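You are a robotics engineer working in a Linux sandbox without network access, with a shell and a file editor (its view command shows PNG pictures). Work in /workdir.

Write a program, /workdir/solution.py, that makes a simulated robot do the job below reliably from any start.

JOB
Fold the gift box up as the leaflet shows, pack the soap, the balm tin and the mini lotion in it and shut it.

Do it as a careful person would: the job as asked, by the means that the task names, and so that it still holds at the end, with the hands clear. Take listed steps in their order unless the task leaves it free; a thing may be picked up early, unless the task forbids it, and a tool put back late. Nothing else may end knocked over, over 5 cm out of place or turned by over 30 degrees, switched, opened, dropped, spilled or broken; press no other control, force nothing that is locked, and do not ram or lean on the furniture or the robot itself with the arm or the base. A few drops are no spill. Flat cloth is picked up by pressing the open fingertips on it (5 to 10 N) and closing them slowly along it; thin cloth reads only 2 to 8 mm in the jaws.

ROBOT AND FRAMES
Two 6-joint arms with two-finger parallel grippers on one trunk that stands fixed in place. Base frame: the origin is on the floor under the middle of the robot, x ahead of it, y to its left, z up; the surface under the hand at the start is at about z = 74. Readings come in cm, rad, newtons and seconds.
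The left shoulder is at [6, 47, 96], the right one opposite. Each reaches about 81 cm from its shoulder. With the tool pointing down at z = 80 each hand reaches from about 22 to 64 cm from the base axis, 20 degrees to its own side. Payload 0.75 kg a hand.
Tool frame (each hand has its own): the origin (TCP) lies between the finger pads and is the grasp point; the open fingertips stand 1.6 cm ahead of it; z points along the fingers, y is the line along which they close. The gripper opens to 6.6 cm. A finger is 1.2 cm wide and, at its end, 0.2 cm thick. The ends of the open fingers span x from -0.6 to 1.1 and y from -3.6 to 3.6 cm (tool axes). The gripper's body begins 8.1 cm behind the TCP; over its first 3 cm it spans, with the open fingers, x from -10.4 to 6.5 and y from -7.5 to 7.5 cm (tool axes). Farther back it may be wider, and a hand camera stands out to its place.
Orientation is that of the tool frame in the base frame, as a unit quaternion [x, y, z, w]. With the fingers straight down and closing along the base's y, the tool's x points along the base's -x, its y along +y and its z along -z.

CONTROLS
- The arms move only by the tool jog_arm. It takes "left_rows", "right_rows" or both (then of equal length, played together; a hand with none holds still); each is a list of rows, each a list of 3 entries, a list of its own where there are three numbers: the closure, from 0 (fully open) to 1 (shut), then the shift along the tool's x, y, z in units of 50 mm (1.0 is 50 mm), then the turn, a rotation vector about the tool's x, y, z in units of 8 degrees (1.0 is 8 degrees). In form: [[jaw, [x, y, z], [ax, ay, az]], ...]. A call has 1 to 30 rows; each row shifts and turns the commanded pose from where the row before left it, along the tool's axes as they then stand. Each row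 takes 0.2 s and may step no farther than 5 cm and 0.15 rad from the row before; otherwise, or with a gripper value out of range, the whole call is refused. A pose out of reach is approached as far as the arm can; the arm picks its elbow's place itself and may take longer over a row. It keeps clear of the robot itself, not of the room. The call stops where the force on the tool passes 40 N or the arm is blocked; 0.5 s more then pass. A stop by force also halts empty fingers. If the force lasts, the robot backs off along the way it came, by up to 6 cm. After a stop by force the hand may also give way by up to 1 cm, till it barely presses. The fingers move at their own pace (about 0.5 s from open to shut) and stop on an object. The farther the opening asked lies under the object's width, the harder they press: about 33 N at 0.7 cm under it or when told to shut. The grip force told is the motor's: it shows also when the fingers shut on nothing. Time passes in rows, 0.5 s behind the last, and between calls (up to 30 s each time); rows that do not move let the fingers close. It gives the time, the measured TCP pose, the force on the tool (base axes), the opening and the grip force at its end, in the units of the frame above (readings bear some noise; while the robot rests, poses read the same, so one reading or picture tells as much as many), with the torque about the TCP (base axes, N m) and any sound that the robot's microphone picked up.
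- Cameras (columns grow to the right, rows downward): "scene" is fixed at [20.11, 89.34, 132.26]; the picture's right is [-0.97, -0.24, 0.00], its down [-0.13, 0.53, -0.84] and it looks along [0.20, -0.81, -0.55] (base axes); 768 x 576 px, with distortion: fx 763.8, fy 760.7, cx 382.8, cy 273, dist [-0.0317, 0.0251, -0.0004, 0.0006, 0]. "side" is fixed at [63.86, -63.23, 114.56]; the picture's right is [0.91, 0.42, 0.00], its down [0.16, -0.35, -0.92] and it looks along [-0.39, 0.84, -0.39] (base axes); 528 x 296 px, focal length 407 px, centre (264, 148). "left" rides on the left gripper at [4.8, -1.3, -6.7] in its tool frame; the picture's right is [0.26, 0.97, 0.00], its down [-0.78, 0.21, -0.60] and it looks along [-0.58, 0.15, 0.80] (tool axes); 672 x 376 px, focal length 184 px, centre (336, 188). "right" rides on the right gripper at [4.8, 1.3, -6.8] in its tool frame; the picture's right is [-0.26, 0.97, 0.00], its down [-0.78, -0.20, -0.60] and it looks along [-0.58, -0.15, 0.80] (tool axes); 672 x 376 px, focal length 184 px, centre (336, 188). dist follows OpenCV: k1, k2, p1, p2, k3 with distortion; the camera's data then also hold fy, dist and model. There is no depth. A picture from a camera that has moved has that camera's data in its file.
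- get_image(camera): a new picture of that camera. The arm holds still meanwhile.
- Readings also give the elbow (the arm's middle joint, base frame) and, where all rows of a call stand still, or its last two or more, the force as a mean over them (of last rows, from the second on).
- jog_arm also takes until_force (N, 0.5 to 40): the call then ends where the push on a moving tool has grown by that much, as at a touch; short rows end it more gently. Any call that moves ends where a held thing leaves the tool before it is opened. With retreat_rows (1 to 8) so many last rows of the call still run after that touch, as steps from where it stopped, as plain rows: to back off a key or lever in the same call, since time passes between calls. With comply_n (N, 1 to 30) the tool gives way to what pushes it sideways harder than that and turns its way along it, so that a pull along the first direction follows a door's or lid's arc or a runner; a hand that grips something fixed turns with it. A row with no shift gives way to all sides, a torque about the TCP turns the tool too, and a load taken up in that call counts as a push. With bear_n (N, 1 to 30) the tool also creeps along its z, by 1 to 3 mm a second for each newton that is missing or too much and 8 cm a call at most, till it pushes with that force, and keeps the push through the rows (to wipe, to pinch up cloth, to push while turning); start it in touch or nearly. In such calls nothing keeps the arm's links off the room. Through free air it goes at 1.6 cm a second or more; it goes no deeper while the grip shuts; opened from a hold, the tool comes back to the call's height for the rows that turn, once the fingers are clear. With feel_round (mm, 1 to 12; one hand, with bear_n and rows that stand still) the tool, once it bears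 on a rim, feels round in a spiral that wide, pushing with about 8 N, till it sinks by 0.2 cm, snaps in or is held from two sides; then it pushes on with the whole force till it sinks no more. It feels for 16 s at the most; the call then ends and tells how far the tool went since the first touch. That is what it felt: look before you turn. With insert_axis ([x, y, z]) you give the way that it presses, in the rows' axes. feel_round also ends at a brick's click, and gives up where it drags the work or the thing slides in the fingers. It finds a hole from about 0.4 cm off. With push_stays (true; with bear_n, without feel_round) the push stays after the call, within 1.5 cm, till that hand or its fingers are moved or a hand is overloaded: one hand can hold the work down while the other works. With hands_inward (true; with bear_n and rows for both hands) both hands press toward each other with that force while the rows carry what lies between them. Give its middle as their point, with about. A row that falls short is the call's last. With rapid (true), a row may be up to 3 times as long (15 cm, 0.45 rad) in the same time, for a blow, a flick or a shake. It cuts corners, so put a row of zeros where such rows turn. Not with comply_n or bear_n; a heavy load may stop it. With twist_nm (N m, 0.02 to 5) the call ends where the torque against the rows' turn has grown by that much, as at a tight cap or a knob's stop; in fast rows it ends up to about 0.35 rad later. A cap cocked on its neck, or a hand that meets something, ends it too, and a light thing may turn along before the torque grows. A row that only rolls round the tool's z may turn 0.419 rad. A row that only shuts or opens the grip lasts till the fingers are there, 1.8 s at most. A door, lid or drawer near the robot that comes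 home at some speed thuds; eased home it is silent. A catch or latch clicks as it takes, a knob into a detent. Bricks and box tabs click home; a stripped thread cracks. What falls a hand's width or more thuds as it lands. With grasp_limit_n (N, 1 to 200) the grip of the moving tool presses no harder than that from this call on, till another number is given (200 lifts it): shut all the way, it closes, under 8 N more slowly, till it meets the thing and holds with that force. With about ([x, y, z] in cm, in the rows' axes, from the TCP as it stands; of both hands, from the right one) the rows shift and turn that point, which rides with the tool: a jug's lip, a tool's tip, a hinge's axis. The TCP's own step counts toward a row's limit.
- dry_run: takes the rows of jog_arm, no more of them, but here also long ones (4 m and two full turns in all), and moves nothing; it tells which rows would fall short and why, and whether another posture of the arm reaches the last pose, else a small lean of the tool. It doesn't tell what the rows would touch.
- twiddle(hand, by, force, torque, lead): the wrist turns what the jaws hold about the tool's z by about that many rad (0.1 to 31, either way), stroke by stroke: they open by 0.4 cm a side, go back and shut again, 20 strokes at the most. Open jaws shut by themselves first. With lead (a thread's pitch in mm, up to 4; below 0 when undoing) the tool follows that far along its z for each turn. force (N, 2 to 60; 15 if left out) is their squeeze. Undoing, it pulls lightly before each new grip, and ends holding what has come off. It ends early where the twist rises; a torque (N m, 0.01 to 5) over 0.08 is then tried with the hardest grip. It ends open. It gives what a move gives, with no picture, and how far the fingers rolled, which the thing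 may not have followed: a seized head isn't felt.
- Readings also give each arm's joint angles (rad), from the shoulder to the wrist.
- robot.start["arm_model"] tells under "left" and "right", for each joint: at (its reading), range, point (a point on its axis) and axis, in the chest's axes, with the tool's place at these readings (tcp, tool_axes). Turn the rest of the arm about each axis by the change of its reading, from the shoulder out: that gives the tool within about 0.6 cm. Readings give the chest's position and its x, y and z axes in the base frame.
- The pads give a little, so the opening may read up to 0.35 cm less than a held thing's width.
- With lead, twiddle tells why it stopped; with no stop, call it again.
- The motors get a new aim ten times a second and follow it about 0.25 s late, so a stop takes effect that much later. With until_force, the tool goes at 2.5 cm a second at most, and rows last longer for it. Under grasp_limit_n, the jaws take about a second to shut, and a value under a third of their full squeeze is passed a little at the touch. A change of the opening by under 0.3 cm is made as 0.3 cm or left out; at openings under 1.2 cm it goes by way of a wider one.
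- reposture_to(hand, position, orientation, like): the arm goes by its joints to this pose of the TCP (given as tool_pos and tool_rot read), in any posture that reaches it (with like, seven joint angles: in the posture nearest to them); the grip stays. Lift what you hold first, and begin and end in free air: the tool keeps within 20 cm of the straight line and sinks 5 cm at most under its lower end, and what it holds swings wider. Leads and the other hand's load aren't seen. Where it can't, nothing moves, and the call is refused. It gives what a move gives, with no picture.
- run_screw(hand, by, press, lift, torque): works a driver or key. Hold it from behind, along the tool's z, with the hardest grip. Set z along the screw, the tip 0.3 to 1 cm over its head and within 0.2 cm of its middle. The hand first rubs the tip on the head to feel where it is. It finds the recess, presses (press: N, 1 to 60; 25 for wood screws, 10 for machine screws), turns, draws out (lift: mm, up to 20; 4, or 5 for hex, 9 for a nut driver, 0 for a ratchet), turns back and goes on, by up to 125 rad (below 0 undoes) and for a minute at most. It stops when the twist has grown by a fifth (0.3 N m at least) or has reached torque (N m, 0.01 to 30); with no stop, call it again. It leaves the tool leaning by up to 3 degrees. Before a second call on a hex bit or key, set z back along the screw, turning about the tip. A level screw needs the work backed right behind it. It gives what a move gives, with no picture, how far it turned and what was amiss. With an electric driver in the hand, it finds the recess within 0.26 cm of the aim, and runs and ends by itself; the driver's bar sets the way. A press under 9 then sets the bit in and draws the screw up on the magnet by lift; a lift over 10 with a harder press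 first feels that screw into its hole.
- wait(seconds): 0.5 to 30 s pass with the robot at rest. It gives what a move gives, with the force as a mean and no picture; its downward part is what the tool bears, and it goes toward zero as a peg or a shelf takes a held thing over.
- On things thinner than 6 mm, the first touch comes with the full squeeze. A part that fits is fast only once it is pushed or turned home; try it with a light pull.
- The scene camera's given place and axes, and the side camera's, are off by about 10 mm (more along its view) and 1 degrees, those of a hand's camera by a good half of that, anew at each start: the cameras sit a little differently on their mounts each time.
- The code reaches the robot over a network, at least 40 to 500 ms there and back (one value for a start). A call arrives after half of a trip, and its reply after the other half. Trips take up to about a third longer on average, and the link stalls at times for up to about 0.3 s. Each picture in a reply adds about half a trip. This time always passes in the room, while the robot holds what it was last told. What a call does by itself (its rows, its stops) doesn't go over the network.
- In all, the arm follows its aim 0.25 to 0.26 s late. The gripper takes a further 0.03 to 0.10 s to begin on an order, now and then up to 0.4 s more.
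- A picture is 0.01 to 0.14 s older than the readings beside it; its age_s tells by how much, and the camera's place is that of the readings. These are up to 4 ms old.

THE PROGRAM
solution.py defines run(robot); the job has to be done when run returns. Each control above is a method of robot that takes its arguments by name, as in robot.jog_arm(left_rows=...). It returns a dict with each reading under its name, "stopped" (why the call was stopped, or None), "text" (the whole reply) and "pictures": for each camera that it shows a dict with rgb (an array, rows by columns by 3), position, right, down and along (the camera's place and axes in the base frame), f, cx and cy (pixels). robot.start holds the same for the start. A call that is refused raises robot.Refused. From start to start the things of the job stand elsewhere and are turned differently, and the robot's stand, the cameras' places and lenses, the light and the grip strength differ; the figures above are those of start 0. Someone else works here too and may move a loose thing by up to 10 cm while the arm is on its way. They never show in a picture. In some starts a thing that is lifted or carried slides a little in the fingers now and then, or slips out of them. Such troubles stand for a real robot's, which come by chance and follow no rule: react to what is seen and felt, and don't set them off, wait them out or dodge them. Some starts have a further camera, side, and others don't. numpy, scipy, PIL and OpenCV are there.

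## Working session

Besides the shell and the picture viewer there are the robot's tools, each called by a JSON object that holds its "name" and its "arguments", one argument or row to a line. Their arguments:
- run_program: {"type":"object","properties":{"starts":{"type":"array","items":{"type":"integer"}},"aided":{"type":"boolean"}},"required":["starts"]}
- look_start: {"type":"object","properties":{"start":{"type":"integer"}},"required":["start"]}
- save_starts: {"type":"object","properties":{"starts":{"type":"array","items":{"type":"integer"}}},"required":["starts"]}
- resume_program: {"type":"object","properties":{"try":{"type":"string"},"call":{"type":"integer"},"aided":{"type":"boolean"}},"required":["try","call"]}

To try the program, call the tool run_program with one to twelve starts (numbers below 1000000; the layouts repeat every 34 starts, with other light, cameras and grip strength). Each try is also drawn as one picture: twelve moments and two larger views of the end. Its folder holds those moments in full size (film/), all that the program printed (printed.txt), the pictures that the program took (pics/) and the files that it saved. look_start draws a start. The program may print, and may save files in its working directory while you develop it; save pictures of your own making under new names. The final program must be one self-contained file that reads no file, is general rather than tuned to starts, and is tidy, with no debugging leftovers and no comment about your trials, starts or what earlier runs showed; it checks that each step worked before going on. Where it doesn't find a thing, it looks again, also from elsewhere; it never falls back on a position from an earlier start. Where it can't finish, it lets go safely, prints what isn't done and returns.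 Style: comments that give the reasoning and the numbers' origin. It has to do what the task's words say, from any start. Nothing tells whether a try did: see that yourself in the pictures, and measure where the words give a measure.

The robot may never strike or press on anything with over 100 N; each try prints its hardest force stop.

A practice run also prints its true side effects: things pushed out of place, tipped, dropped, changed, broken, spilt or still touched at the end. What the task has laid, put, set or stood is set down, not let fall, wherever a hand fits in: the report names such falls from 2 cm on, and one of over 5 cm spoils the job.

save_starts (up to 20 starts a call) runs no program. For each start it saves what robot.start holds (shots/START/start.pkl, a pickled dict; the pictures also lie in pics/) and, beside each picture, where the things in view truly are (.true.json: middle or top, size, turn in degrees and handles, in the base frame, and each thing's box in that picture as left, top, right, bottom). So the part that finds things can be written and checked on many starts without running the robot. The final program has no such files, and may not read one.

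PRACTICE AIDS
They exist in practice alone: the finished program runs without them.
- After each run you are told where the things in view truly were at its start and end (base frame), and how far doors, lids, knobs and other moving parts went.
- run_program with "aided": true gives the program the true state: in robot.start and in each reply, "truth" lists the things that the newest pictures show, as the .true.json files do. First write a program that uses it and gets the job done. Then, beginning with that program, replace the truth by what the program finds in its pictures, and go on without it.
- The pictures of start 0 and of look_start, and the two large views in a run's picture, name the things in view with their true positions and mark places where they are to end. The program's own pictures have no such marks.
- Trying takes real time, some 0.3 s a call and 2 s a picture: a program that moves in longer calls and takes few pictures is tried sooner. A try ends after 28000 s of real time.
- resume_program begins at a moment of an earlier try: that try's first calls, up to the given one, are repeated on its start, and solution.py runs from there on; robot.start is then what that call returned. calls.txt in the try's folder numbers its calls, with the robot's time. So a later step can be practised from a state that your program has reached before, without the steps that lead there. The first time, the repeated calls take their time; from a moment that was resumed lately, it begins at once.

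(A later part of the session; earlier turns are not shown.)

```bash
cd /workdir; cat dev/lib2.py
```

```text
import numpy as np, cv2, pickle, math
from scipy.spatial.transform import Rotation as Rot
np.set_printoptions(precision=2, suppress=True, linewidth=200)
V=lambda *a:np.array(a,float)
def unit(v):
    v=np.asarray(v,float); return v/np.linalg.norm(v)
def frame(z,x):
    z=unit(z); x=np.asarray(x,float); x=unit(x-z*(x@z)); return np.column_stack([x,np.cross(z,x),z])
def framey(z,y):
    z=unit(z); y=np.asarray(y,float); y=unit(y-z*(y@z)); return np.column_stack([np.cross(y,z),y,z])
def rz(deg): return Rot.from_euler('z',deg,degrees=True).as_matrix()
def rot(ax,deg): return Rot.from_rotvec(unit(ax)*math.radians(deg)).as_matrix()
cosd=lambda a:math.cos(math.radians(a)); sind=lambda a:math.sin(math.radians(a))
EX,EY,EZ=np.eye(3)
_log=open('log.txt','w')
def log(*a): print(*a,file=_log,flush=True)
#KIN
HALF=V(.0028,.013,.007,.0045,.003,.0055)
STIFF=V(88,250,220,50,80,15)
TIP=V(.25,0,1.6)
def sag(q): return V(0,-.023-.028*(math.sin(q[1]+A1)-.6),-.0065,0,-.003,0)
def lean(lx,ly,x=None,y=None):
    z=-unit(V(math.tan(math.radians(lx)),math.tan(math.radians(ly)),1))
    return frame(z,x) if x is not None else framey(z,y)
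def corner(R,side=None,w=6.6):
    x=.25+.6*np.clip(-R[2,0]*5,-1,1)
    return V(x,0 if side is None else np.sign(R[:,1]@side)*w/2,1.6)
class Arm:
    def __init__(s,h,rd):
        s.h=h; s.read(rd); s.bias=np.zeros(6); s.sync(); s.qc=s.q+sag(s.q); s.jaw=max(0,min(1,1-s.w/6.6)); s.rows=[]; s.P=TIP
    def sync(s):
        s.qd=s.q.copy(); s.qc=s.q.copy(); s.play=np.zeros(6); s.force=np.zeros(3); s.goal=fk(s.h,s.q)
    def rebase(s):
        s.qd=s.q.copy(); s.goal=fk(s.h,s.q)
    def read(s,rd):
        s.q=joints(s.h,rd); s.p=V(*rd[s.h+'_tool_pos']); s.R=Rot.from_quat(rd[s.h+'_tool_rot']).as_matrix(); s.w=rd[s.h+'_gripper_width']; s.F=V(*rd[s.h+'_contact_force'])
    def solve(s,p,R):
        q=ik(s.h,p,R)
        if q is None: raise Exception(f'{s.h} cannot reach {p}')
        return q
    def aim(s,q):
        s.play=np.clip(s.play+(q-s.qd)/0.002,-1,1); s.qd=q; p,R,J=fk(s.h,q,True); s.goal=(p,R)
        qc=q+sag(q)+s.bias+HALF*s.play+J.T@np.r_[s.force/100,np.cross(R@s.P/100,s.force)]/STIFF
        p0,Ra=fk(s.h,s.qc); p1,Rb=fk(s.h,qc); s.qc=qc; w=Rot.from_matrix(Ra.T@Rb).as_rotvec()
        n=int(max(np.linalg.norm(p1-p0)/4.9,np.linalg.norm(w)/.148))+1
        for i in range(n):
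            Ri=Ra@Rot.from_rotvec(w*i/n).as_matrix()
            s.rows.append([float(s.jaw),(Ri.T@(p1-p0)/5/n).tolist(),(w/n/math.radians(8)).tolist()])
    def line(s,tip,R,P,jaw=None,force=(0,0,0),step=2.5,n=None):
        p0,Ra=s.goal; t0=p0+Ra@P; s.P=P; f0=s.force; f1=np.asarray(force,float); j0=s.jaw; j1=j0 if jaw is None else jaw
        w=Rot.from_matrix(Ra.T@R).as_rotvec()
        n=n or max(1,int(math.ceil(max(np.linalg.norm(tip-t0)/step,np.linalg.norm(w)/.13,np.linalg.norm(f1-f0)/5))))
        for i in range(1,n+1):
            u=i/n; Ri=Ra@Rot.from_rotvec(w*u).as_matrix()
            s.force=f0+(f1-f0)*u; s.jaw=j0+(j1-j0)*u
            s.aim(s.solve(t0+(tip-t0)*u-Ri@P,Ri))
    def travel(s,tip,R,P,jaw=None):
        """by the joints, so that the wrist never winds up; the tip is kept on the straight line's height"""
        qa,qb=s.qd,s.solve(tip-R@P,R); ta=s.goal[0]+s.goal[1]@P; s.P=P; s.force=np.zeros(3); s.jaw=s.jaw if jaw is None else jaw
        n=int(max(np.linalg.norm(tip-ta)/4,np.abs(qb-qa).max()/.14))+1
        for i in range(1,n+1):
            q=qa+(qb-qa)*i/n; p,Ri=fk(s.h,q); dz=ta[2]+(tip[2]-ta[2])*i/n-(p+Ri@P)[2]
            if dz>0: q[1]-=dz/np.linalg.norm((p-SH[s.h])[:2])
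            s.aim(q)
    def learn(s):
        if np.linalg.norm(s.p-s.goal[0])<3: s.bias+=(s.qd-s.q)*np.where(np.abs(s.play)>.9,1,.5)
class Bot:
    def __init__(s,robot):
        s.r=robot; s.last=robot.start; s.L,s.R=[Arm(h,s.last) for h in ('left','right')]; s.T={}; s.upd(); s.calls=0
    def upd(s):
        for t in s.last.get('truth',[]) or []: s.T[t['name'].replace('gift box ','')]=t
    def box(s):
        b=s.T['gift box']; c=V(*b['centre']); c[2]=74
        s.c,s.B=c,rz(b['yaw'])
    def ang(s):
        return ' '.join(f"{''.join(w[0] for w in t['name'].split()[2:])}={t['now']:.0f}" for t in sorted(s.last.get('truth',[]),key=lambda t:t['name']) if 'now' in t and abs(t['now'])>0.5)
    def to(s,A,q,R=None,P=None,F=(0,0,0),**k):
        """queue a straight move of tool point P to q; all in the box frame"""
        A.line(s.c+s.B@np.asarray(q,float),A.goal[1] if R is None else s.B@R,A.P if P is None else P,force=s.B@np.asarray(F,float),**k)
    def at(s,A,P=None):
        p,R=A.goal; return (p+R@(A.P if P is None else P)-s.c)@s.B
    def now(s,A,P=None): return (A.p+A.R@(A.P if P is None else P)-s.c)@s.B
    def go(s,tag=None,learn=False,**kw):
        arms=[A for A in (s.L,s.R) if A.rows]
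        if not arms: return
        n=max(len(A.rows) for A in arms)
        rows={A.h+'_rows':A.rows+[[A.jaw,[0,0,0],[0,0,0]]]*(n-len(A.rows)) for A in arms}
        for A in arms: A.rows=[]
        for i in range(0,n,30):
            s.last=s.r.jog_arm(**{k:r[i:i+30] for k,r in rows.items()},**kw); s.calls+=1
            odd=s.last['stopped'] or 'out of reach' in s.last['text']
            if odd: break
        s.upd()
        for A in (s.L,s.R): A.read(s.last)
        if tag is not None or odd: s.show(arms,tag)
        for A in arms:
            if s.last['stopped'] or A.h+' hand out of reach' in s.last['text']: A.sync()
            elif learn and not odd: A.learn()
    def show(s,arms,tag):
        b=s.T['gift box']; f=lambda v,d=1:','.join(f'{x:.{d}f}' for x in v); out=f"#{s.calls} {tag}"
        for a in arms:
            p,R=a.goal; out+=f" {a.h[0]} {f((a.p+a.R@a.P-s.c)@s.B)} e {f((a.p+a.R@a.P-p-R@a.P)@s.B)} F {f(a.F@s.B,0)}"+(f" w{a.w:.1f}" if .3<a.w<6.4 else '')
        snd=[l for l in s.last['text'].split('\n') if l and not l.startswith(('t:','left_','right_','chest','left joints','right joints','stops so'))]
        log(out,'|',f((V(*b['centre'])-s.c)@s.B),b['yaw'],b['tilt'] or '',s.ang(),str(snd)[:230] if snd else '')
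    def pic(s,c):
        r=s.r.get_image(camera=c); s.calls+=1
        if 'truth' in r: s.last['truth']=r['truth']; s.upd()
        return r['pictures'][c]
    def up(s,A,z=9):
        q=s.at(A,TIP); s.to(A,(q[0],q[1],max(z,q[2])),P=TIP)
    def over(s,A,q,R,P,jaw,z=9):
        s.up(A,z); a=s.at(A,TIP)
        if A is s.L and a[0]*q[0]<-9 and min(a[1],q[1])<4: A.travel(s.c+s.B@V(0,6,z),s.B@R,P,jaw)
        A.travel(s.c+s.B@V(q[0],q[1],max(z,q[2]+1.5)),s.B@R,P,jaw); s.to(A,(q[0],q[1],q[2]+1.5)); s.go(learn=True)
        s.to(A,q); s.go(learn=True)
    def toward(s,A,q,deg=None):
        d=SH[A.h]-s.c-s.B@V(*q); d[2]=0; D=np.linalg.norm(d); d=unit(d)@s.B
        deg=np.interp(D,[50,58,65,70,75],[0,15,28,40,50]) if deg is None else deg
        return frame(-EZ*cosd(deg)-d*sind(deg),d)
    def hold(s,A,x,y,R,F=16):
        s.over(A,(x,y,1.1),R,corner(R),1); s.to(A,(x,y,.27),F=(0,0,-F)); s.go('hold')
    def park(s,A,z=12):
        s.up(A,z); A.travel(V(36,26 if A is s.L else -18,96),frame([0,0,-1],[-1,0,0]),TIP); s.go(learn=True)
```

```bash
cd /workdir; cat dev/p2.py dev/e10.py dev/e11.py dev/mk.sh dev/t /tmp/t.py
```

```text
class Job(Bot):
    def drag(s,x,y,yaw,F=7):
        pts={s.L:V(0,12,.27),s.R:min([V(-11,-9,.27),V(-6,-14.5,.27)],key=lambda q:np.linalg.norm(s.c+s.B@q-SH['right']))}
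        for A,q in pts.items():
            R=s.toward(A,q); s.over(A,q+EZ*.8,R,corner(R),1)
        for A,q in pts.items(): s.to(A,q,F=(0,0,-F))
        s.go('press')
        c0,y0=s.c.copy(),s.T['gift box']['yaw']; c1=V(x,y,74); n=int(max(np.linalg.norm(c1-c0),abs(yaw-y0)/5))+1
        for i in range(1,n+1):
            s.c=c0+(c1-c0)*i/n; s.B=rz(y0+(yaw-y0)*i/n)
            for A,q in pts.items(): s.to(A,q,s.toward(A,q),F=(0,0,-F),n=1)
        s.go('drag')
        for A,q in pts.items(): s.to(A,q+EZ*2)
        s.go('off'); s.box()
    def butt(s,A,R,o,u,L,F=8,gap=.7):
        """set the fingertip on the table and slide it till it butts the card's edge"""
        d=(s.c+s.B@(o+u*L)-SH[A.h])@s.B; d[2]=0; D=np.linalg.norm(d); v=np.cross(EZ,d)/D; k=-v@u
        if D>45: v,k=-u,1
        q=o+u*L-v*gap/k
        s.over(A,q+EZ*.7,R,corner(R,u),0,z=2.5 if np.linalg.norm(s.at(A)-q)<8 else 9)
        s.to(A,q-EZ*.1,F=-EZ*4); s.go(); q=s.now(A); way=(q-o)@u-L
        if D>45:
            s.to(A,q-u*way,F=-u*4-EZ*4,step=.3); s.to(A,q-u*way,F=-u*F-EZ*(4.5 if d@u<0 else 2))
        else:
            A.rebase(); A.play[:]=0; A.force=-EZ*2.; q0=A.qd.copy()
            for i in range(1,5): A.aim(q0+V((way+.45)/k/D*i/4,0,0,0,0,0))
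            s.go('swing'); A.rebase(); A.play[:]=0; A.force=s.B@(-u*F-EZ*2); A.aim(A.qd)
        s.go('butt'); A.rebase(); h=s.now(A)-u*L
        def arc(a,r,fr,fn,**k): s.to(A,h+u*r*cosd(a)+EZ*(r*sind(a)+.14*(1-cosd(a))),F=u*(-fr*cosd(a)-fn*sind(a))+EZ*(-fr*sind(a)+fn*cosd(a)),**k)
        return h,arc
    def lift(s,A,R,o,u,L,need,top=35):
        for i in range(5):
            h,arc=s.butt(A,R,o,u,L)
            for a in np.linspace(0,top,5)[1:]: arc(a,L-.05,7,need(a)/L,n=1)
            s.go('lift'); held=np.linalg.norm(s.now(A)-h)>L-.45
            if held: arc(top*.6,L,5,need(0)/L*.5)
            arc(top*.5,L+1.2,0,0); s.go('free'); s.box()
            if held: return
    def side(s,sg,R,y1,y2):
        L=4.8; need=lambda a:.355*(.45*a+14); A=s.L; u=EX*sg; o=V(sg*8.65,y2,0)
        s.lift(A,R,V(sg*8.65,y1,0),u,L,need)
        def arc(a,r,fr,fn,dz=0,**k): s.to(A,o+u*r*cosd(a)+EZ*(r*sind(a)+.14*(1-cosd(a))+dz),F=u*(-fr*cosd(a)-fn*sind(a))+EZ*(-fr*sind(a)+fn*cosd(a)),**k)
        s.to(A,o+u*(L+.9)+EZ*.1); s.go()
        arc(1,L-.5,2,0)
        for a,r in((10,4.3),(20,4.1),(30,3.9),(40,3.7),(55,3.6),(68,3.6)): arc(a,r,3*(a<35),need(a)/4.5)
        s.go('scoop')
        arc(80,3.6,0,need(80)/4,jaw=.55,P=corner(R,u,3),n=3)
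        for a in range(92,141,12): arc(a,3.7,0,need(a)/3.9)
        s.go('over')
        for a in range(125,60,-15): arc(a,4,0,max(0,(a-70)/10))
        arc(62,6.4,0,0); s.go('rest')
    def ear(s,A,sg,e,R,gap=1.2):
        r=3.8; z=3.4; hx,hy=9.6,6.57; P=V(.25,0,.3)
        s.over(A,(sg*13.5,e*(hy+r),z),R,P,1)
        for a in range(0,121,15): s.to(A,(sg*(hx-r*sind(a)),e*(hy+r*cosd(a)),z))
        s.go('ear120')
        s.to(A,(sg*(hx-2.8),e*(hy-3),z)); s.to(A,(sg*(hx-gap),e*(hy-3.6),z),step=1); s.go('press')
        s.to(A,(sg*(hx-3.6),e*(hy-2.8),z)); s.to(A,(sg*(hx-4.4),e*(hy-.5),z+.5)); s.to(A,(sg*(hx-4.4),e*(hy+1.5),z+2)); s.to(A,(sg*(hx-4.4),e*(hy+1.5),9)); s.go('rest')
    def front_up(s):
        A=s.R; L=10; u=-EY; o=V(0,-6.9,0); R=lean(0,-35,x=-EX)
        for i in range(5):
            h,arc=s.butt(A,R,o,u,L,F=6)
            for a in (5,10,15): arc(a,L-.05,5,1,n=1)
            s.go('lift'); held=np.linalg.norm(s.now(A)-h)>L-.4
            arc(12,L,2,0); arc(9,L+1.2,0,0); s.go('free'); s.box()
            if held: break
        need=lambda a:.46*(.45*a+14)
        def arc(a,r,fr,fn,**k): s.to(A,o+u*r*cosd(a)+EZ*(r*sind(a)+.14*(1-cosd(a))),F=u*(-fr*cosd(a)-fn*sind(a))+EZ*(-fr*sind(a)+fn*cosd(a)),**k)
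        s.to(A,o+u*(L+.8)+EZ*.05,F=-EZ); s.go()
        for a,r in((1,9.3),(6,8),(15,6.5),(30,5),(50,4.2),(70,3.8),(85,3.8),(98,3.8)): arc(a,r,0,need(a)/r*(a>20))
        s.go('up')
        arc(70,3.8,0,3); arc(40,4.5,0,0); arc(22,11.5,0,0); arc(40,13,0,0); s.go('rest')
    def shift(s,A,x,y):
        q=s.at(A); c0=s.c.copy(); c1=V(x,y,74); n=int(np.linalg.norm(c1-c0)/1.5)+1
        s.to(A,q,F=-EZ*7)
        for i in range(1,n+1): s.c=c0+(c1-c0)*i/n; s.to(A,q,F=-EZ*7+unit(c1-c0)@s.B*3,n=1)
        s.to(A,q,F=-EZ*7); s.to(A,q,F=-EZ*20); s.go('shift'); s.box()
    def roll(s,X=0):
        A=s.R
        def key(Y,z,lam,w,gam,fy=0,fz=0,**k):
            y=V(0,cosd(lam),sind(lam)); R=framey(-(cosd(gam)*V(0,-sind(lam),cosd(lam))-sind(gam)*EX),y)
            return dict(q=(X,Y,z),R=R,P=corner(R,EY,max(w,.9)),F=(0,fy,fz),jaw=1-w/6.6,**k)
        k=key(-15.5,5,45,0,0); s.over(A,k['q'],k['R'],k['P'],1,z=11)
        for k in((-12.3,6.1,45,0,0),(-9.8,7.6,45,4,0,2,1),(-6.8,8.3,48,6,0,3,0)): s.to(A,**key(*k))
        s.go('K2')
        for i,k in enumerate(((-4.4,7.6,48,5.6,0,3,-3),(-3.3,5.7,40,5,5,1,-6),(-3.9,3.4,22,3.4,18,1,-6),(-5.2,2.3,8,1.9,28,0,-3),(-6.1,2,0,0,30,0,0))):
            s.to(A,**key(*k,n=4)); s.go(f'K{i+3}')
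def run(robot):
    b=Job(robot); b.box(); L,R=b.L,b.R
    if 'pictures' in robot.start: b.drag(40,21,-5); b.up(L,12); b.go()
    b.hold(R,-1,-5,lean(-15,-42,x=-EY),20)
    b.side(1,lean(10,25,x=-EY),-2,1); b.box(); b.side(-1,lean(-7,36,x=-EY),-2,1); b.box()
    b.hold(R,0,-14.5,lean(0,-42,x=-EY),20)
    for sg,e,lx,ly in((-1,1,10,30),(1,1,-10,20),(1,-1,-15,15)): b.box(); b.ear(L,sg,e,lean(lx,ly,x=-EY))
    b.up(R); b.go(); b.box(); b.hold(L,1,2,lean(5,35,x=-EY),20); b.ear(R,-1,-1,lean(12,-40,x=-EY))
    b.park(R); b.park(L)
def run(robot):
    b=Job(robot); b.box(); L,R=b.L,b.R
    b.hold(L,1,3,lean(5,35,x=-EY),20)
    b.front_up(); b.shift(L,39,13); b.roll()
#!/bin/bash
# mk.sh exp.py : build solution.py from the dev library and an experiment
cd /workdir; python3 - "$@" <<'EOP'
import sys
s=open('dev/lib2.py').read().replace('#KIN',open('dev/kin.py').read())
open('solution.py','w').write(s+''.join(open(f).read() for f in sys.argv[1:]))
EOP
#!/bin/bash
python3 /tmp/t.py | sed 's/ F [-0-9,]*//; s/ [lr]be=[-0-9]*//g' | cut -c1-170
import sys,time; sys.path.insert(0,'/workdir/dev')
from sim import *
f={'left side':130,'right side':130}; f.update({a+b+' ear':155 for a in('left','right') for b in(' front',' back')})
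play(Sim((40,21,-5),f),shots=('lift','up','K2','K3','K4','K5','K6','K7'),at=(0,-5,6),scale=16)
```

```bash
cd /workdir; cat dev/sim.py; cat dev/kin.py; cat dev/mock.py
```

```text
"""My own stand-in for the robot and the card, built from measured numbers. usage: Sim(start).  """
import sys,os,math,pickle,numpy as np,mujoco,cv2
from scipy.spatial.transform import Rotation as Rot
V=lambda *a:np.array(a,float)
exec(open('/workdir/dev/kin.py').read())
HALF=V(.0028,.013,.007,.0045,.003,.0055); STIFF=V(88,250,220,50,80,15)
def sag(q): return V(0,-.023-.028*(math.sin(q[1]+A1)-.6),-.0065,0,-.003,0)
T=.135
def mir(p): return p+[(-x,y) for x,y in p[::-1]]
PAN={'base':(None,None,None,0,mir([(8.65,-6.9),(8.65,6.9)]))}
for n,g in(('right',1),('left',-1)):
    m=lambda p:[(g*x,y) for x,y in p]
    PAN[n+' side']=('base',(g*8.65,0),(0,-g),13.1,m([(8.65,-6.57),(13.45,-6.57),(13.45,6.57),(8.65,6.57)]))
    PAN[n+' front ear']=(n+' side',(g*11,-6.57),(-1,0),4.4,m([(8.9,-6.57),(13.25,-6.57),(13.2,-10.7),(12.3,-12.4),(8.9,-12.4)]))
    PAN[n+' back ear']=(n+' side',(g*11,6.57),(1,0),4.4,m([(8.9,6.57),(13.25,6.57),(13.1,10),(12,11.95),(8.9,11.95)]))
PAN['front wall']=('base',(0,-6.9),(-1,0),17,mir([(8.6,-6.9),(8.6,-11.72)]))
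PAN['wall top']=('front wall',(0,-11.72),(-1,0),17,mir([(8.4,-11.72),(8.4,-12.4)]))
PAN['inner wall']=('wall top',(0,-12.4),(-1,0),16.6,mir([(8.3,-12.4),(8.0,-16.9)]))
PAN['back wall']=('base',(0,6.9),(1,0),17,mir([(8.5,6.9),(8.5,11.71)]))
PAN['lid']=('back wall',(0,11.71),(1,0),16.3,mir([(8.17,11.71),(8.17,24.5)]))
for n,g in(('right',1),('left',-1)):
    PAN[n+' lid wing']=('lid',(g*8.17,18),(0,-g),11.7,[(g*x,y) for x,y in[(8.17,12.2),(9.4,12.8),(10.2,13.6),(11.1,14.9),(11.8,16.4),(11.8,22.3),(8.17,23.9)]])
PAN['lid flap']=('lid',(0,24.5),(1,0),14.8,mir([(7.4,24.5),(6.3,28.4)]))
S=lambda v:' '.join(f'{x:.6f}' for x in np.ravel(v))
ITEMS={'soap':(7.5,4.8,2.2),'balm tin':(4.9,4.9,2.0),'mini lotion':(3.8,10.1,2.2)}
def xml(mu=(1.0,.45)):
    meshes=[]
    def mesh(n,P): meshes.append(f'<mesh name="{n}" vertex="{S(np.array(P)/100)}"/>')
    def body(n):
        par,o,ax,ln,poly=PAN[n]; mesh(n,[(x,y,z) for x,y in poly for z in(-T,T)])
        j='<freejoint name="base"/>' if par is None else f'<joint name="{n}" pos="{S(V(*o,0)/100)}" axis="{ax[0]} {ax[1]} 0" stiffness="{.0155*ln}" damping="{.0155*ln*.02}" frictionloss="{.0155*ln*.07}" armature="2e-5" solreffriction=".004 1" solimpfriction=".99 .999 .001"/>'
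        return f'<body name="{n}">{j}<geom name="{n}" type="mesh" mesh="{n}" density="200" friction="{mu[1]}"/>'+''.join(body(k) for k in PAN if PAN[k][0]==n)+'</body>'
    for g in(-1,1): mesh(f'f{g}',[(.25+sx*(.6+.315*h),g*y,1.6-h) for h in(0,7.3) for sx in(-1,1) for y in(.105*h,.2+.424*h)])
    def arm(h):
        J=lambda i,ax:f'<joint name="{h}{i}" axis="{ax}" frictionloss="{HALF[i]*STIFF[i]}" damping="{STIFF[i]*.08}" armature="{STIFF[i]*.001}" solreffriction=".004 1" solimpfriction=".99 .999 .001"/><inertial pos="0 0 0" mass=".2" diaginertia=".001 .001 .001"/>'
        bx=lambda n,x0,x1,y,h0,h1:f'<geom name="{h} {n}" type="box" pos="{(x0+x1)/200} 0 {(1.6-(h0+h1)/2)/100}" size="{(x1-x0)/200} {y/100} {(h1-h0)/200}" mass=".01"/>'
        fing=''.join(f'<body gravcomp="1"><joint name="{h}f{g}" type="slide" axis="0 {g} 0" damping="150" armature="1" range="0 .033"/><geom name="{h} finger{g}" type="mesh" mesh="f{g}" mass=".02" friction="{mu[0]}"/></body>' for g in(-1,1))
        q=Rot.from_matrix(R0).as_quat()
        return (f'<body gravcomp="1" pos="{S(SH[h]/100)}">{J(0,"0 0 1")}<body gravcomp="1">{J(1,"0 1 0")}<body gravcomp="1" pos=".06 0 .3" euler="0 -90 0">{J(2,"0 1 0")}<body gravcomp="1" pos=".3 0 0">{J(3,"1 0 0")}<body gravcomp="1">{J(4,"0 1 0")}<body gravcomp="1">{J(5,"1 0 0")}'
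          f'<body gravcomp="1" name="{h} tool" pos="{L3/100} 0 0" quat="{q[3]} {S(q[:3])}">{bx("rail",-3,3.5,7.6,9.7,13)}{bx("cam",4.8,6.5,2.2,8.2,10.5)}{bx("block",-11,-6,2.2,11.2,16)}{fing}'+'</body>'*7)
    items=''.join(f'<body name="{n}"><freejoint name="{n}"/><geom name="{n}" mass=".06" friction=".5" '+(f'type="cylinder" size="{d[0]/200} {d[2]/200}"' if 'tin' in n else f'type="box" size="{S(V(*d)/200)}"')+'/></body>' for n,d in ITEMS.items())
    w=body('base')+arm('left')+arm('right')+items
    act=''.join(f'<position name="{h}{i}" joint="{h}{i}" kp="{STIFF[i]}"/>' for h in('left','right') for i in range(6))+''.join(f'<position joint="{h}f{g}" kp="9400" forcerange="-33 33"/>' for h in('left','right') for g in(-1,1))
    eq=''.join(f'<joint joint1="{h}f1" joint2="{h}f-1" solref=".004 1"/>' for h in('left','right'))
    return f'<mujoco><option timestep=".002" integrator="implicitfast" cone="elliptic" impratio="10"><flag multiccd="enable"/></option><default><geom solref=".004 1" solimp=".99 .999 .001"/></default><asset>{"".join(meshes)}</asset><worldbody><geom name="table" type="plane" pos="0 0 .74" size="2 2 1" friction="{mu[1]}"/>{w}</worldbody><actuator>{act}</actuator><equality>{eq}</equality></mujoco>'
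class Sim:
    def __init__(s,pose=(40,21,-5),folds={},err=0,seed=0,mu=(1.0,.45),items=None):
        s.m=m=mujoco.MjModel.from_xml_string(xml(mu)); s.d=d=mujoco.MjData(m); rng=np.random.default_rng(seed)
        d.qpos[:7]=[pose[0]/100,pose[1]/100,.74+T/100,math.cos(math.radians(pose[2]/2)),0,0,math.sin(math.radians(pose[2]/2))]
        s.H=[n for n in PAN if n!='base']; s.hi=np.array([m.joint(n).qposadr[0] for n in s.H])
        for n,v in folds.items():
            now,mx=v if isinstance(v,tuple) else (.55*v-5.5,v); i=m.joint(n).qposadr[0]; d.qpos[i]=math.radians(now); m.qpos_spring[i]=math.radians(max(0,.55*mx-10))
        for k,n in enumerate(ITEMS):
            x,y,a=items[n] if items else (41+9*k,-20,100 if k<2 else 10); i=m.joint(n).qposadr[0]; d.qpos[i:i+7]=[x/100,y/100,.7428+ITEMS[n][2]/200,math.cos(math.radians(a/2)),0,0,math.sin(math.radians(a/2))]
        s.A={}
        for k,h in enumerate(('left','right')):
            q=ik(h,V(35,25 if k==0 else -15,99),np.diag([-1.,1,-1])); i=m.joint(h+'0').qposadr[0]; d.qpos[i:i+6]=q; d.qpos[i+6:i+8]=.033
            s.A[h]=dict(i=i,k=k,qc=q+sag(q),aim=q+sag(q),jaw=0.,off=rng.normal(0,err,3))
            m.body_pos[m.joint(h+'0').bodyid[0]]+=s.A[h]['off']/100
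        s.latched=False; s.film=[]; s.hits={}; s.run(.4); s.start=s.reply(); s.rec=False
    def run(s,t,goal=None):
        m,d=s.m,s.d; n=int(round(t/.02)); a0={h:A['qc'].copy() for h,A in s.A.items()}
        for i in range(1,n+1):
            for h,A in s.A.items():
                if goal and h in goal: A['qc']=a0[h]+(goal[h]-a0[h])*i/n
                A['aim']+=(A['qc']-A['aim'])*.15; d.ctrl[6*A['k']:6*A['k']+6]=A['aim']-sag(d.qpos[A['i']:A['i']+6]); d.ctrl[12+2*A['k']:14+2*A['k']]=.033*(1-A['jaw'])-(.004 if A['jaw']>=1 else 0)
            mujoco.mj_step(m,d,10); m.qpos_spring[s.hi]=np.maximum(m.qpos_spring[s.hi],.55*d.qpos[s.hi]-math.radians(10))
            if not s.latched and d.qpos[m.joint('front wall').qposadr[0]]>1.3:
                b=d.body('inner wall'); p=(b.xpos+b.xmat.reshape(3,3)@V(0,-.169,0)-d.body('base').xpos)@d.body('base').xmat.reshape(3,3)*100
                if p[1]<-6.0 and p[2]<.6: s.latch()
    def latch(s):
        s.latched=True
        for n in('front wall','wall top','inner wall'):
            j=s.m.joint(n); j.stiffness[:]=6; j.damping[:]=.05; s.m.qpos_spring[j.qposadr[0]]=math.pi/2
    def reply(s,text=''):
        d=s.d; r={'t':round(d.time,1),'stopped':None,'text':text+('click' if s.latched and not getattr(s,'told',0) else '')}; s.told=s.latched
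        for h,A in s.A.items():
            q=d.qpos[A['i']:A['i']+6].copy(); p,R,J=fk(h,q,True); u=q*SG[h]; J[:3]/=100
            r.update({h+'_joint angles':[u[0],u[1],0,*u[2:]],h+'_tool_pos':p,h+'_tool_rot':Rot.from_matrix(R).as_quat(),h+'_gripper_width':100*d.qpos[A['i']+6:A['i']+8].sum(),h+'_contact_force':-np.linalg.solve(J.T,d.actuator_force[6*A['k']:6*A['k']+6])[:3]})
        def pose(n,name):
            b=d.body(n); R=b.xmat.reshape(3,3); return dict(name=name,centre=list(b.xpos*100),yaw=round(math.degrees(math.atan2(R[1,0],R[0,0])),1),tilt=round(math.degrees(math.acos(min(1,R[2,2])))))
        r['truth']=[pose('base','gift box')]+[pose(n,n) for n in ITEMS]+[dict(name='gift box '+n,now=math.degrees(d.qpos[i])) for n,i in zip(s.H,s.hi)]
        return r
    def contacts(s):
        out={}; f=np.zeros(6)
        for i,c in enumerate(s.d.contact):
            a,b=s.m.geom(c.geom1).name,s.m.geom(c.geom2).name; mujoco.mj_contactForce(s.m,s.d,i,f); out[a+'/'+b]=out.get(a+'/'+b,0)+f[0]
        return ' '.join(f'{k}:{v:.0f}' for k,v in out.items() if v>.9 and k.count('finger')<2 and not(k.startswith('table/') and k[6:] in PAN))
    def jog_arm(s,left_rows=None,right_rows=None,**kw):
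        rows={h:r for h,r in(('left',left_rows),('right',right_rows)) if r}
        for i in range(len(next(iter(rows.values())))):
            goal={}
            for h,r in rows.items():
                A=s.A[h]; p,R=fk(h,A['qc']); A['jaw']=r[i][0]; q=ik(h,p+R@V(*r[i][1])*5,R@Rot.from_rotvec(V(*r[i][2])*math.radians(8)).as_matrix(),A['qc'])
                if q is None: return s.reply(h+' hand out of reach')
                goal[h]=q
            s.run(.2,goal)
        s.run(.7); return s.reply()
    def wait(s,seconds): s.run(seconds); return s.reply()
    def get_image(s,camera): return dict(pictures={camera:None},truth=s.reply()['truth'])
    def draw(s,az,el,label='',size=(400,330),scale=13,at=(0,0,5)):
        m,d=s.m,s.d; b=d.body('base'); B=b.xmat.reshape(3,3); yaw=math.atan2(B[1,0],B[0,0]); B=Rz(yaw); a,e=math.radians(az),math.radians(el)
        fw=-V(math.cos(e)*math.cos(a),math.cos(e)*math.sin(a),math.sin(e)); rt=V(-math.sin(a),math.cos(a),0); M=np.column_stack([rt,np.cross(fw,rt),fw]); im=np.full((size[1],size[0],3),255,np.uint8); L=[]
        px=lambda P:(((P-V(b.xpos[0],b.xpos[1],.74))*100@B-at)@M)
        for g in range(1,m.ngeom):
            if m.geom_type[g]==7: k=m.geom_dataid[g]; P=m.mesh_vert[m.mesh_vertadr[k]:m.mesh_vertadr[k]+m.mesh_vertnum[k]]
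            else: z=m.geom_size[g] if m.geom_type[g]==6 else m.geom_size[g][[0,0,1]]; P=np.array([[x,y,w] for x in(-1,1) for y in(-1,1) for w in(-1,1)])*z
            Q=px(d.geom_xpos[g]+P@d.geom_xmat[g].reshape(3,3).T); n=m.geom(g).name
            L.append((Q[:,2].mean(),Q,((60,60,220) if 'ear' not in n and 'wing' not in n else (0,150,255)) if n in PAN else (0,160,0) if n in ITEMS else (200,120,40) if n.startswith('left') else (110,110,110)))
        for _,Q,c in sorted(L,key=lambda t:-t[0]):
            h=cv2.convexHull(((Q[:,:2]*scale+V(*size)/2)*8).astype(np.int32)); o=im.copy(); cv2.fillConvexPoly(o,h,c,cv2.LINE_AA,3); im=cv2.addWeighted(im,.65,o,.35,0); cv2.polylines(im,[h],True,c,1,cv2.LINE_AA,3)
        cv2.putText(im,label,(3,14),0,.5,(0,0,0),1); return im
def play(sim,src=None,shots=(),view=((0,0),),cols=4,quiet=False,**dk):
    M={}; exec((src or open('/workdir/solution.py').read()).replace("open('log.txt','w')","open('/tmp/simlog.txt','w')"),M); ims=[]; old=M['Bot'].show
    def show(b,arms,tag):
        old(b,arms,tag); c=sim.contacts()
        if c: M['log']('      ',c.replace('left ','l').replace('right ','r').replace('finger','F'))
        if shots=='all' or tag in shots: ims.extend(sim.draw(*v,f'#{b.calls} {tag}',**dk) for v in view)
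    M['Bot'].show=show
    try: res=M['run'](sim)
    except Exception as e:
        import traceback; res=None; M['log']('EXC',e,[f.name+':'+str(f.lineno) for f in traceback.extract_tb(e.__traceback__)][1:4])
    if not quiet: print(open('/tmp/simlog.txt').read(),end='')
    if ims:
        ims+=[ims[0]*0+255]*(-len(ims)%cols); cv2.imwrite('/workdir/pics/s.png',np.vstack([np.hstack(ims[i:i+cols]) for i in range(0,len(ims),cols)]))
    return res
L1=math.hypot(30,6); A1=math.atan2(6,30); L2=30.0; L3=19.98
SH={'left':V(6,47,96),'right':V(6,-47,96)}
SG={'left':V(-1,1,1,-1,1,-1),'right':V(1,1,1,1,1,1)}
R0=np.array([[0,0,1],[0,1,0],[-1,0,0.]])
def Rx(a): c,s=math.cos(a),math.sin(a); return np.array([[1,0,0],[0,c,-s],[0,s,c]])
def Ry(a): c,s=math.cos(a),math.sin(a); return np.array([[c,0,s],[0,1,0],[-s,0,c]])
def Rz(a): c,s=math.cos(a),math.sin(a); return np.array([[c,-s,0],[s,c,0],[0,0,1]])
def fk(h,q,jac=False):
    A=Rz(q[0]); el=SH[h]+A@V(L1*math.sin(q[1]+A1),0,L1*math.cos(q[1]+A1))
    F=A@Ry(q[1]+q[2]-math.pi/2); w=el+L2*F[:,0]; G=F@Rx(q[3]); H=G@Ry(q[4]); R=H@Rx(q[5])@R0; p=w+L3*R[:,2]
    if not jac: return p,R
    ax=[V(0,0,1),A[:,1],A[:,1],F[:,0],G[:,1],H[:,0]]; pt=[SH[h],SH[h],el,w,w,w]
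    return p,R,np.array([np.r_[np.cross(a,p-o),a] for a,o in zip(ax,pt)]).T
def ik(h,p,R,like=None):
    w=p-L3*R[:,2]-SH[h]; r=math.hypot(w[0],w[1]); d=math.hypot(r,w[2])
    if d>L1+L2-1e-3: return None
    q0=math.atan2(w[1],w[0]); q1=math.atan2(r,w[2])-math.acos((L1*L1+d*d-L2*L2)/(2*L1*d))-A1
    q2=math.pi-math.acos((L1*L1+L2*L2-d*d)/(2*L1*L2))+A1
    M=(Rz(q0)@Ry(q1+q2-math.pi/2)).T@R@R0.T
    q4=math.acos(np.clip(M[0,0],-1,1)); q3=math.atan2(M[1,0],-M[2,0]); q5=math.atan2(M[0,1],M[0,2])
    q=V(q0,q1,q2,q3,q4,q5)
    if like is not None:
        wr=lambda a:(a+math.pi)%(2*math.pi)-math.pi
        alt=V(q0,q1,q2,wr(q3+math.pi),-q4,wr(q5+math.pi))
        if np.abs(alt-like).sum()<np.abs(q-like).sum(): q=alt
    return q
def joints(h,rd): return V(*rd[h+'_joint angles'])[[0,1,3,4,5,6]]*SG[h]
"""offline kinematic check: python3 dev/mock.py start [start..]; prints margins that are small"""
import sys,os,pickle,math,numpy as np; sys.path.insert(0,'/workdir/dev')
os.chdir('/workdir')
from geom import truth
from scipy.spatial import cKDTree
from scipy.spatial.transform import Rotation as Rot
def boxpts(x0,x1,y0,y1,h0,h1,d=1.2):
    g=[np.linspace(a,b,max(2,int(abs(b-a)/d)+2)) for a,b in((x0,x1),(y0,y1),(h0,h1))]
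    P=np.stack(np.meshgrid(*g),-1).reshape(-1,3); m=np.zeros(len(P),bool)
    for i in range(3): m|=(P[:,i]==g[i][0])|(P[:,i]==g[i][-1])
    P=P[m]; P[:,2]=1.6-P[:,2]; return P
BODY=np.vstack([boxpts(-3,3.5,-7.6,7.6,9.7,13),boxpts(4.8,6.5,-2.2,2.2,8.2,10.5),boxpts(-11,-6,-2.2,2.2,11.2,16),boxpts(-3.5,3.5,-3.5,3.5,13,24)])
def cloud(w):
    F=[(.25+sx*(.6+.315*min(h,7.3)),sy*(w/2+(.105*h if k==0 else .2+.424*h)),1.6-h) for h in np.arange(0,9.7,.8) for sx in(-1,0,1) for sy in(-1,1) for k in(0,1)]
    return np.vstack([BODY,np.clip(F,[-9,-7.6,-20],[9,7.6,9])])
src=open('solution.py').read().replace("open('log.txt','w')","open('/tmp/mocklog.txt','w')")
verbose='-v' in sys.argv
for st in [a for a in sys.argv[1:] if a[0]!='-']:
    M={}; exec(src,M); T=truth(int(st)); start=pickle.load(open(f'shots/{st}/start.pkl','rb')); start['truth']=list(T.values()); bots=[]; trace={'left':[],'right':[]}
    oi=M['Bot'].__init__; oa=M['Arm'].aim; og=M['Bot'].go
    def init(s,r): bots.append(s); oi(s,r)
    def aim(s,q):
        n=len(s.rows); oa(s,q); trace[s.h]+=[(q,s.jaw)]*(len(s.rows)-n)
    pend=[]
    def go(s,tag=None,*a,**k):
        n=max(map(len,trace.values())); m={}
        def mn(k,v): m[k]=min(m.get(k,99),v)
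        for i in range(n):
            C={}
            for A in(s.L,s.R):
                t=trace[A.h]; q,j=t[min(i,len(t)-1)] if t else (A.qd,A.jaw); p,R=M['fk'](A.h,q); c=C[A.h]=p+cloud(6.6*(1-j))@R.T; h=A.h[0]
                if not t: continue
                mn(h+'ext',60.6-np.linalg.norm(p-19.98*R[:,2]-M['SH'][A.h])); mn(h+'q4',math.degrees(min(q[4],2.2-q[4]))/10); mn(h+'q35',(175-math.degrees(np.abs(q[[3,5]]).max()))/5)
                mn(h+'plat',np.maximum(c[:,0]-17,c[:,2]-83.3).min()); mn(h+'tab',c[:len(BODY),2].min()-74)
                l=c[c[:,1]>-5]; 
                if len(l): mn(h+'leaf',((max(58,s.c[0]+18)+(l[:,2]-74)*.7-l[:,0])*.82).min())
            mn('gg',cKDTree(C['left']).query(C['right'])[0].min())
        for t in trace.values(): t.clear()
        bad={k:round(float(v),1) for k,v in m.items() if v<(2 if not verbose else 4)}
        if bad: print(st,s.calls,tag,bad)
        og(s,tag,*a,**k)
    M['Bot'].__init__=init; M['Arm'].aim=aim; M['Bot'].go=go
    class Robot:
        def jog_arm(r,**k):
            b=bots[0]; d=dict(start); d['stopped']=None; d['text']=''; d['t']=0
            for A in(b.L,b.R):
                p,R=M['fk'](A.h,A.qd); q=A.qd*M['SG'][A.h]
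                d[A.h+'_joint angles']=[q[0],q[1],0,*q[2:]]; d[A.h+'_tool_pos']=p; d[A.h+'_tool_rot']=Rot.from_matrix(R).as_quat(); d[A.h+'_gripper_width']=6.6*(1-A.jaw)
            if hasattr(b,'c'): T['gift box']['centre']=list(b.c); T['gift box']['yaw']=math.degrees(math.atan2(b.B[1,0],b.B[0,0]))
            return d
        def get_image(r,camera): return {'pictures':start['pictures']}
        def wait(r,**k): return r.jog_arm()
    r=Robot(); r.start=start
    try: M['run'](r)
    except Exception as e:
        import traceback; print(st,'EXC',e,[f.name+':'+str(f.lineno) for f in traceback.extract_tb(e.__traceback__)][1:4])
```

View /workdir/pics/leaf.png

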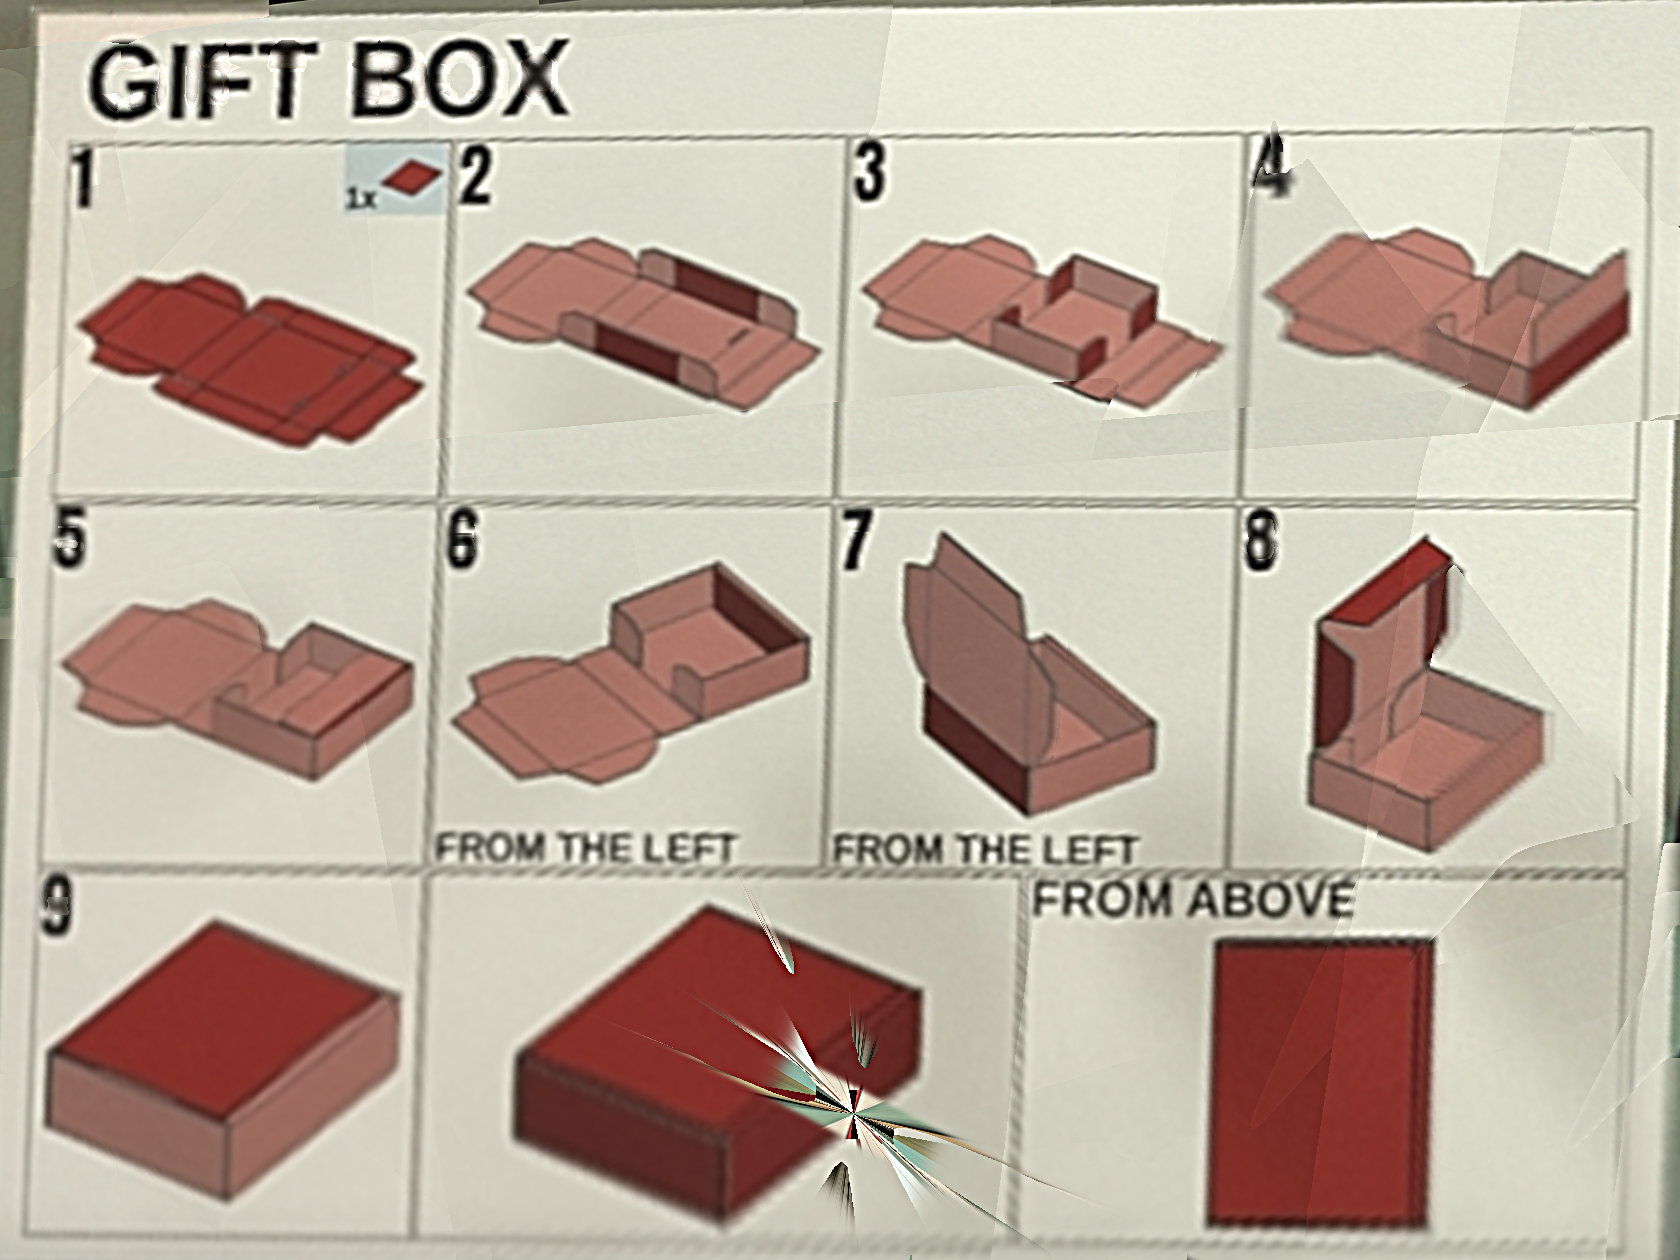

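View /workdir/start0/pics/000_scene.png

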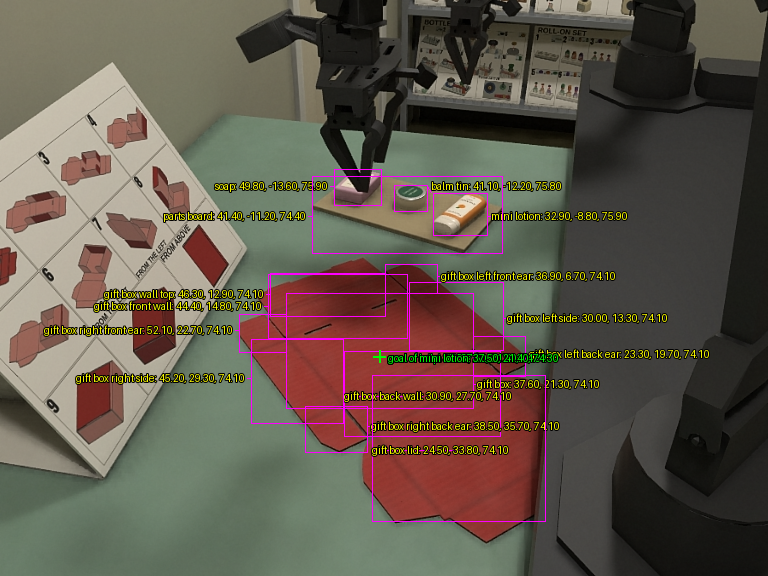

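```bash
cd /workdir; dev/mk.sh dev/p2.py dev/e10.py; cat dev/L
```

```text
#!/bin/bash
ls -d /workdir/runs/* | tail -${1:-1} | head -1
```

{"name": "run_program", "arguments": {
  "starts": [33],
  "aided": true
}}

```text
start 33: the program ran to its end; ended at 143 s after 90 calls; force stops 0; side effects: none; picture: runs/015_start33/film.png
truly, at the start (base frame, cm): gift box middle [36.6, 10.9, 74.1], turned -13.0 degrees; soap middle [41.5, -20.7, 75.9], turned 107.0 degrees; gift box inside top [36.7, 11.1, 74.3], turned -13.0 degrees; balm tin middle [50.0, -18.1, 75.8], turned 91.0 degrees; mini lotion middle [58.8, -17.5, 75.9], turned -174.0 degrees; gift box front wall middle [34.5, 1.8, 74.1], turned to -0.0 degrees (shut 90.0, open 0.0); gift box left side middle [25.9, 13.5, 74.1], turned to 0.0 degrees (shut 90.0, open 0.0); gift box wall top middle [33.8, -0.8, 74.1], turned to -0.0 degrees (shut 90.0, open 0.0); gift box back wall middle [38.8, 20.0, 74.1], turned to -0.0 degrees (shut 90.0, open 0.0); gift box left front ear middle [23.7, 4.2, 74.1], turned to -0.0 degrees (shut 90.0, open 0.0); gift box inner wall middle [33.2, -3.5, 74.1], turned to 0.0 degrees (shut 90.0, open 0.0); gift box left back ear middle [28.0, 22.5, 74.1], turned to 0.0 degrees (shut 90.0, open 0.0); gift box right side middle [47.4, 8.4, 74.1], turned to 0.0 degrees (shut 90.0, open 0.0); gift box right front ear middle [45.2, -0.9, 74.1], turned to -0.0 degrees (shut 90.0, open 0.0); gift box right back ear middle [49.5, 17.4, 74.1], turned to 0.0 degrees (shut 90.0, open 0.0); gift box lid middle [40.8, 28.5, 74.1], turned to -0.0 degrees (shut 90.0, open 0.0)
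truly, at the end (base frame, cm): gift box middle [34.9, 20.0, 74.2], turned 6.0 degrees; soap middle [41.5, -20.7, 75.9], turned 107.0 degrees; gift box inside top [34.9, 20.1, 74.3], turned 6.0 degrees; balm tin middle [50.0, -18.1, 75.8], turned 91.0 degrees; mini lotion middle [58.8, -17.5, 75.9], turned -174.0 degrees; gift box right back ear middle [41.5, 27.6, 77.5], turned to 83.9 degrees (shut 90.0, open 0.0); gift box right side middle [44.6, 21.0, 76.3], turned to 62.9 degrees (shut 90.0, open 0.0); gift box back wall middle [33.9, 29.2, 74.2], turned to 0.0 degrees (shut 90.0, open 0.0); gift box right front ear middle [43.1, 13.0, 77.5], turned to 65.0 degrees (shut 90.0, open 0.0); gift box lid middle [32.9, 38.0, 74.2], turned to -0.1 degrees (shut 90.0, open 0.0); gift box left back ear middle [22.9, 27.9, 74.2], turned to 0.3 degrees (shut 90.0, open 0.0); parts board middle [50.2, -19.1, 74.4], turned 101.0 degrees; gift box left side middle [23.9, 18.7, 74.2], turned to 0.1 degrees (shut 90.0, open 0.0); gift box front wall middle [36.0, 10.7, 74.2], turned to 0.1 degrees (shut 90.0, open 0.0); gift box right lid wing middle [42.8, 39.4, 74.2], turned to 0.1 degrees (shut 90.0, open 0.0); gift box left lid wing middle [22.9, 37.1, 74.2], turned to 0.2 degrees (shut 90.0, open 0.0)
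truly, parts that move: gift box front wall turns from 90 (shut) to 0 (open) degrees: -0 at the start, -0.1 to 0.3 on the way, 0.1 at the end; gift box left side turns from 90 (shut) to 0 (open) degrees: 0 at the start, 0 to 0.1 on the way, 0.1 at the end; gift box wall top turns from 90 (shut) to 0 (open) degrees: -0 at the start, -0.6 to -0 on the way, -0.1 at the end; gift box back wall turns from 90 (shut) to 0 (open) degrees: -0 at the start, -0.2 to 0.1 on the way, 0 at the end; gift box left front ear turns from 90 (shut) to 0 (open) degrees: -0 at the start, -0 to 0.1 on the way, 0.1 at the end; gift box inner wall turns from 90 (shut) to 0 (open) degrees: 0 at the start, 0 to 0.8 on the way, 0.2 at the end; gift box left back ear turns from 90 (shut) to 0 (open) degrees: 0 at the start, 0 to 0.3 on the way, 0.3 at the end; gift box right side turns from 90 (shut) to 0 (open) degrees: 0 at the start, 0 to 135.4 on the way, 62.9 at the end
```

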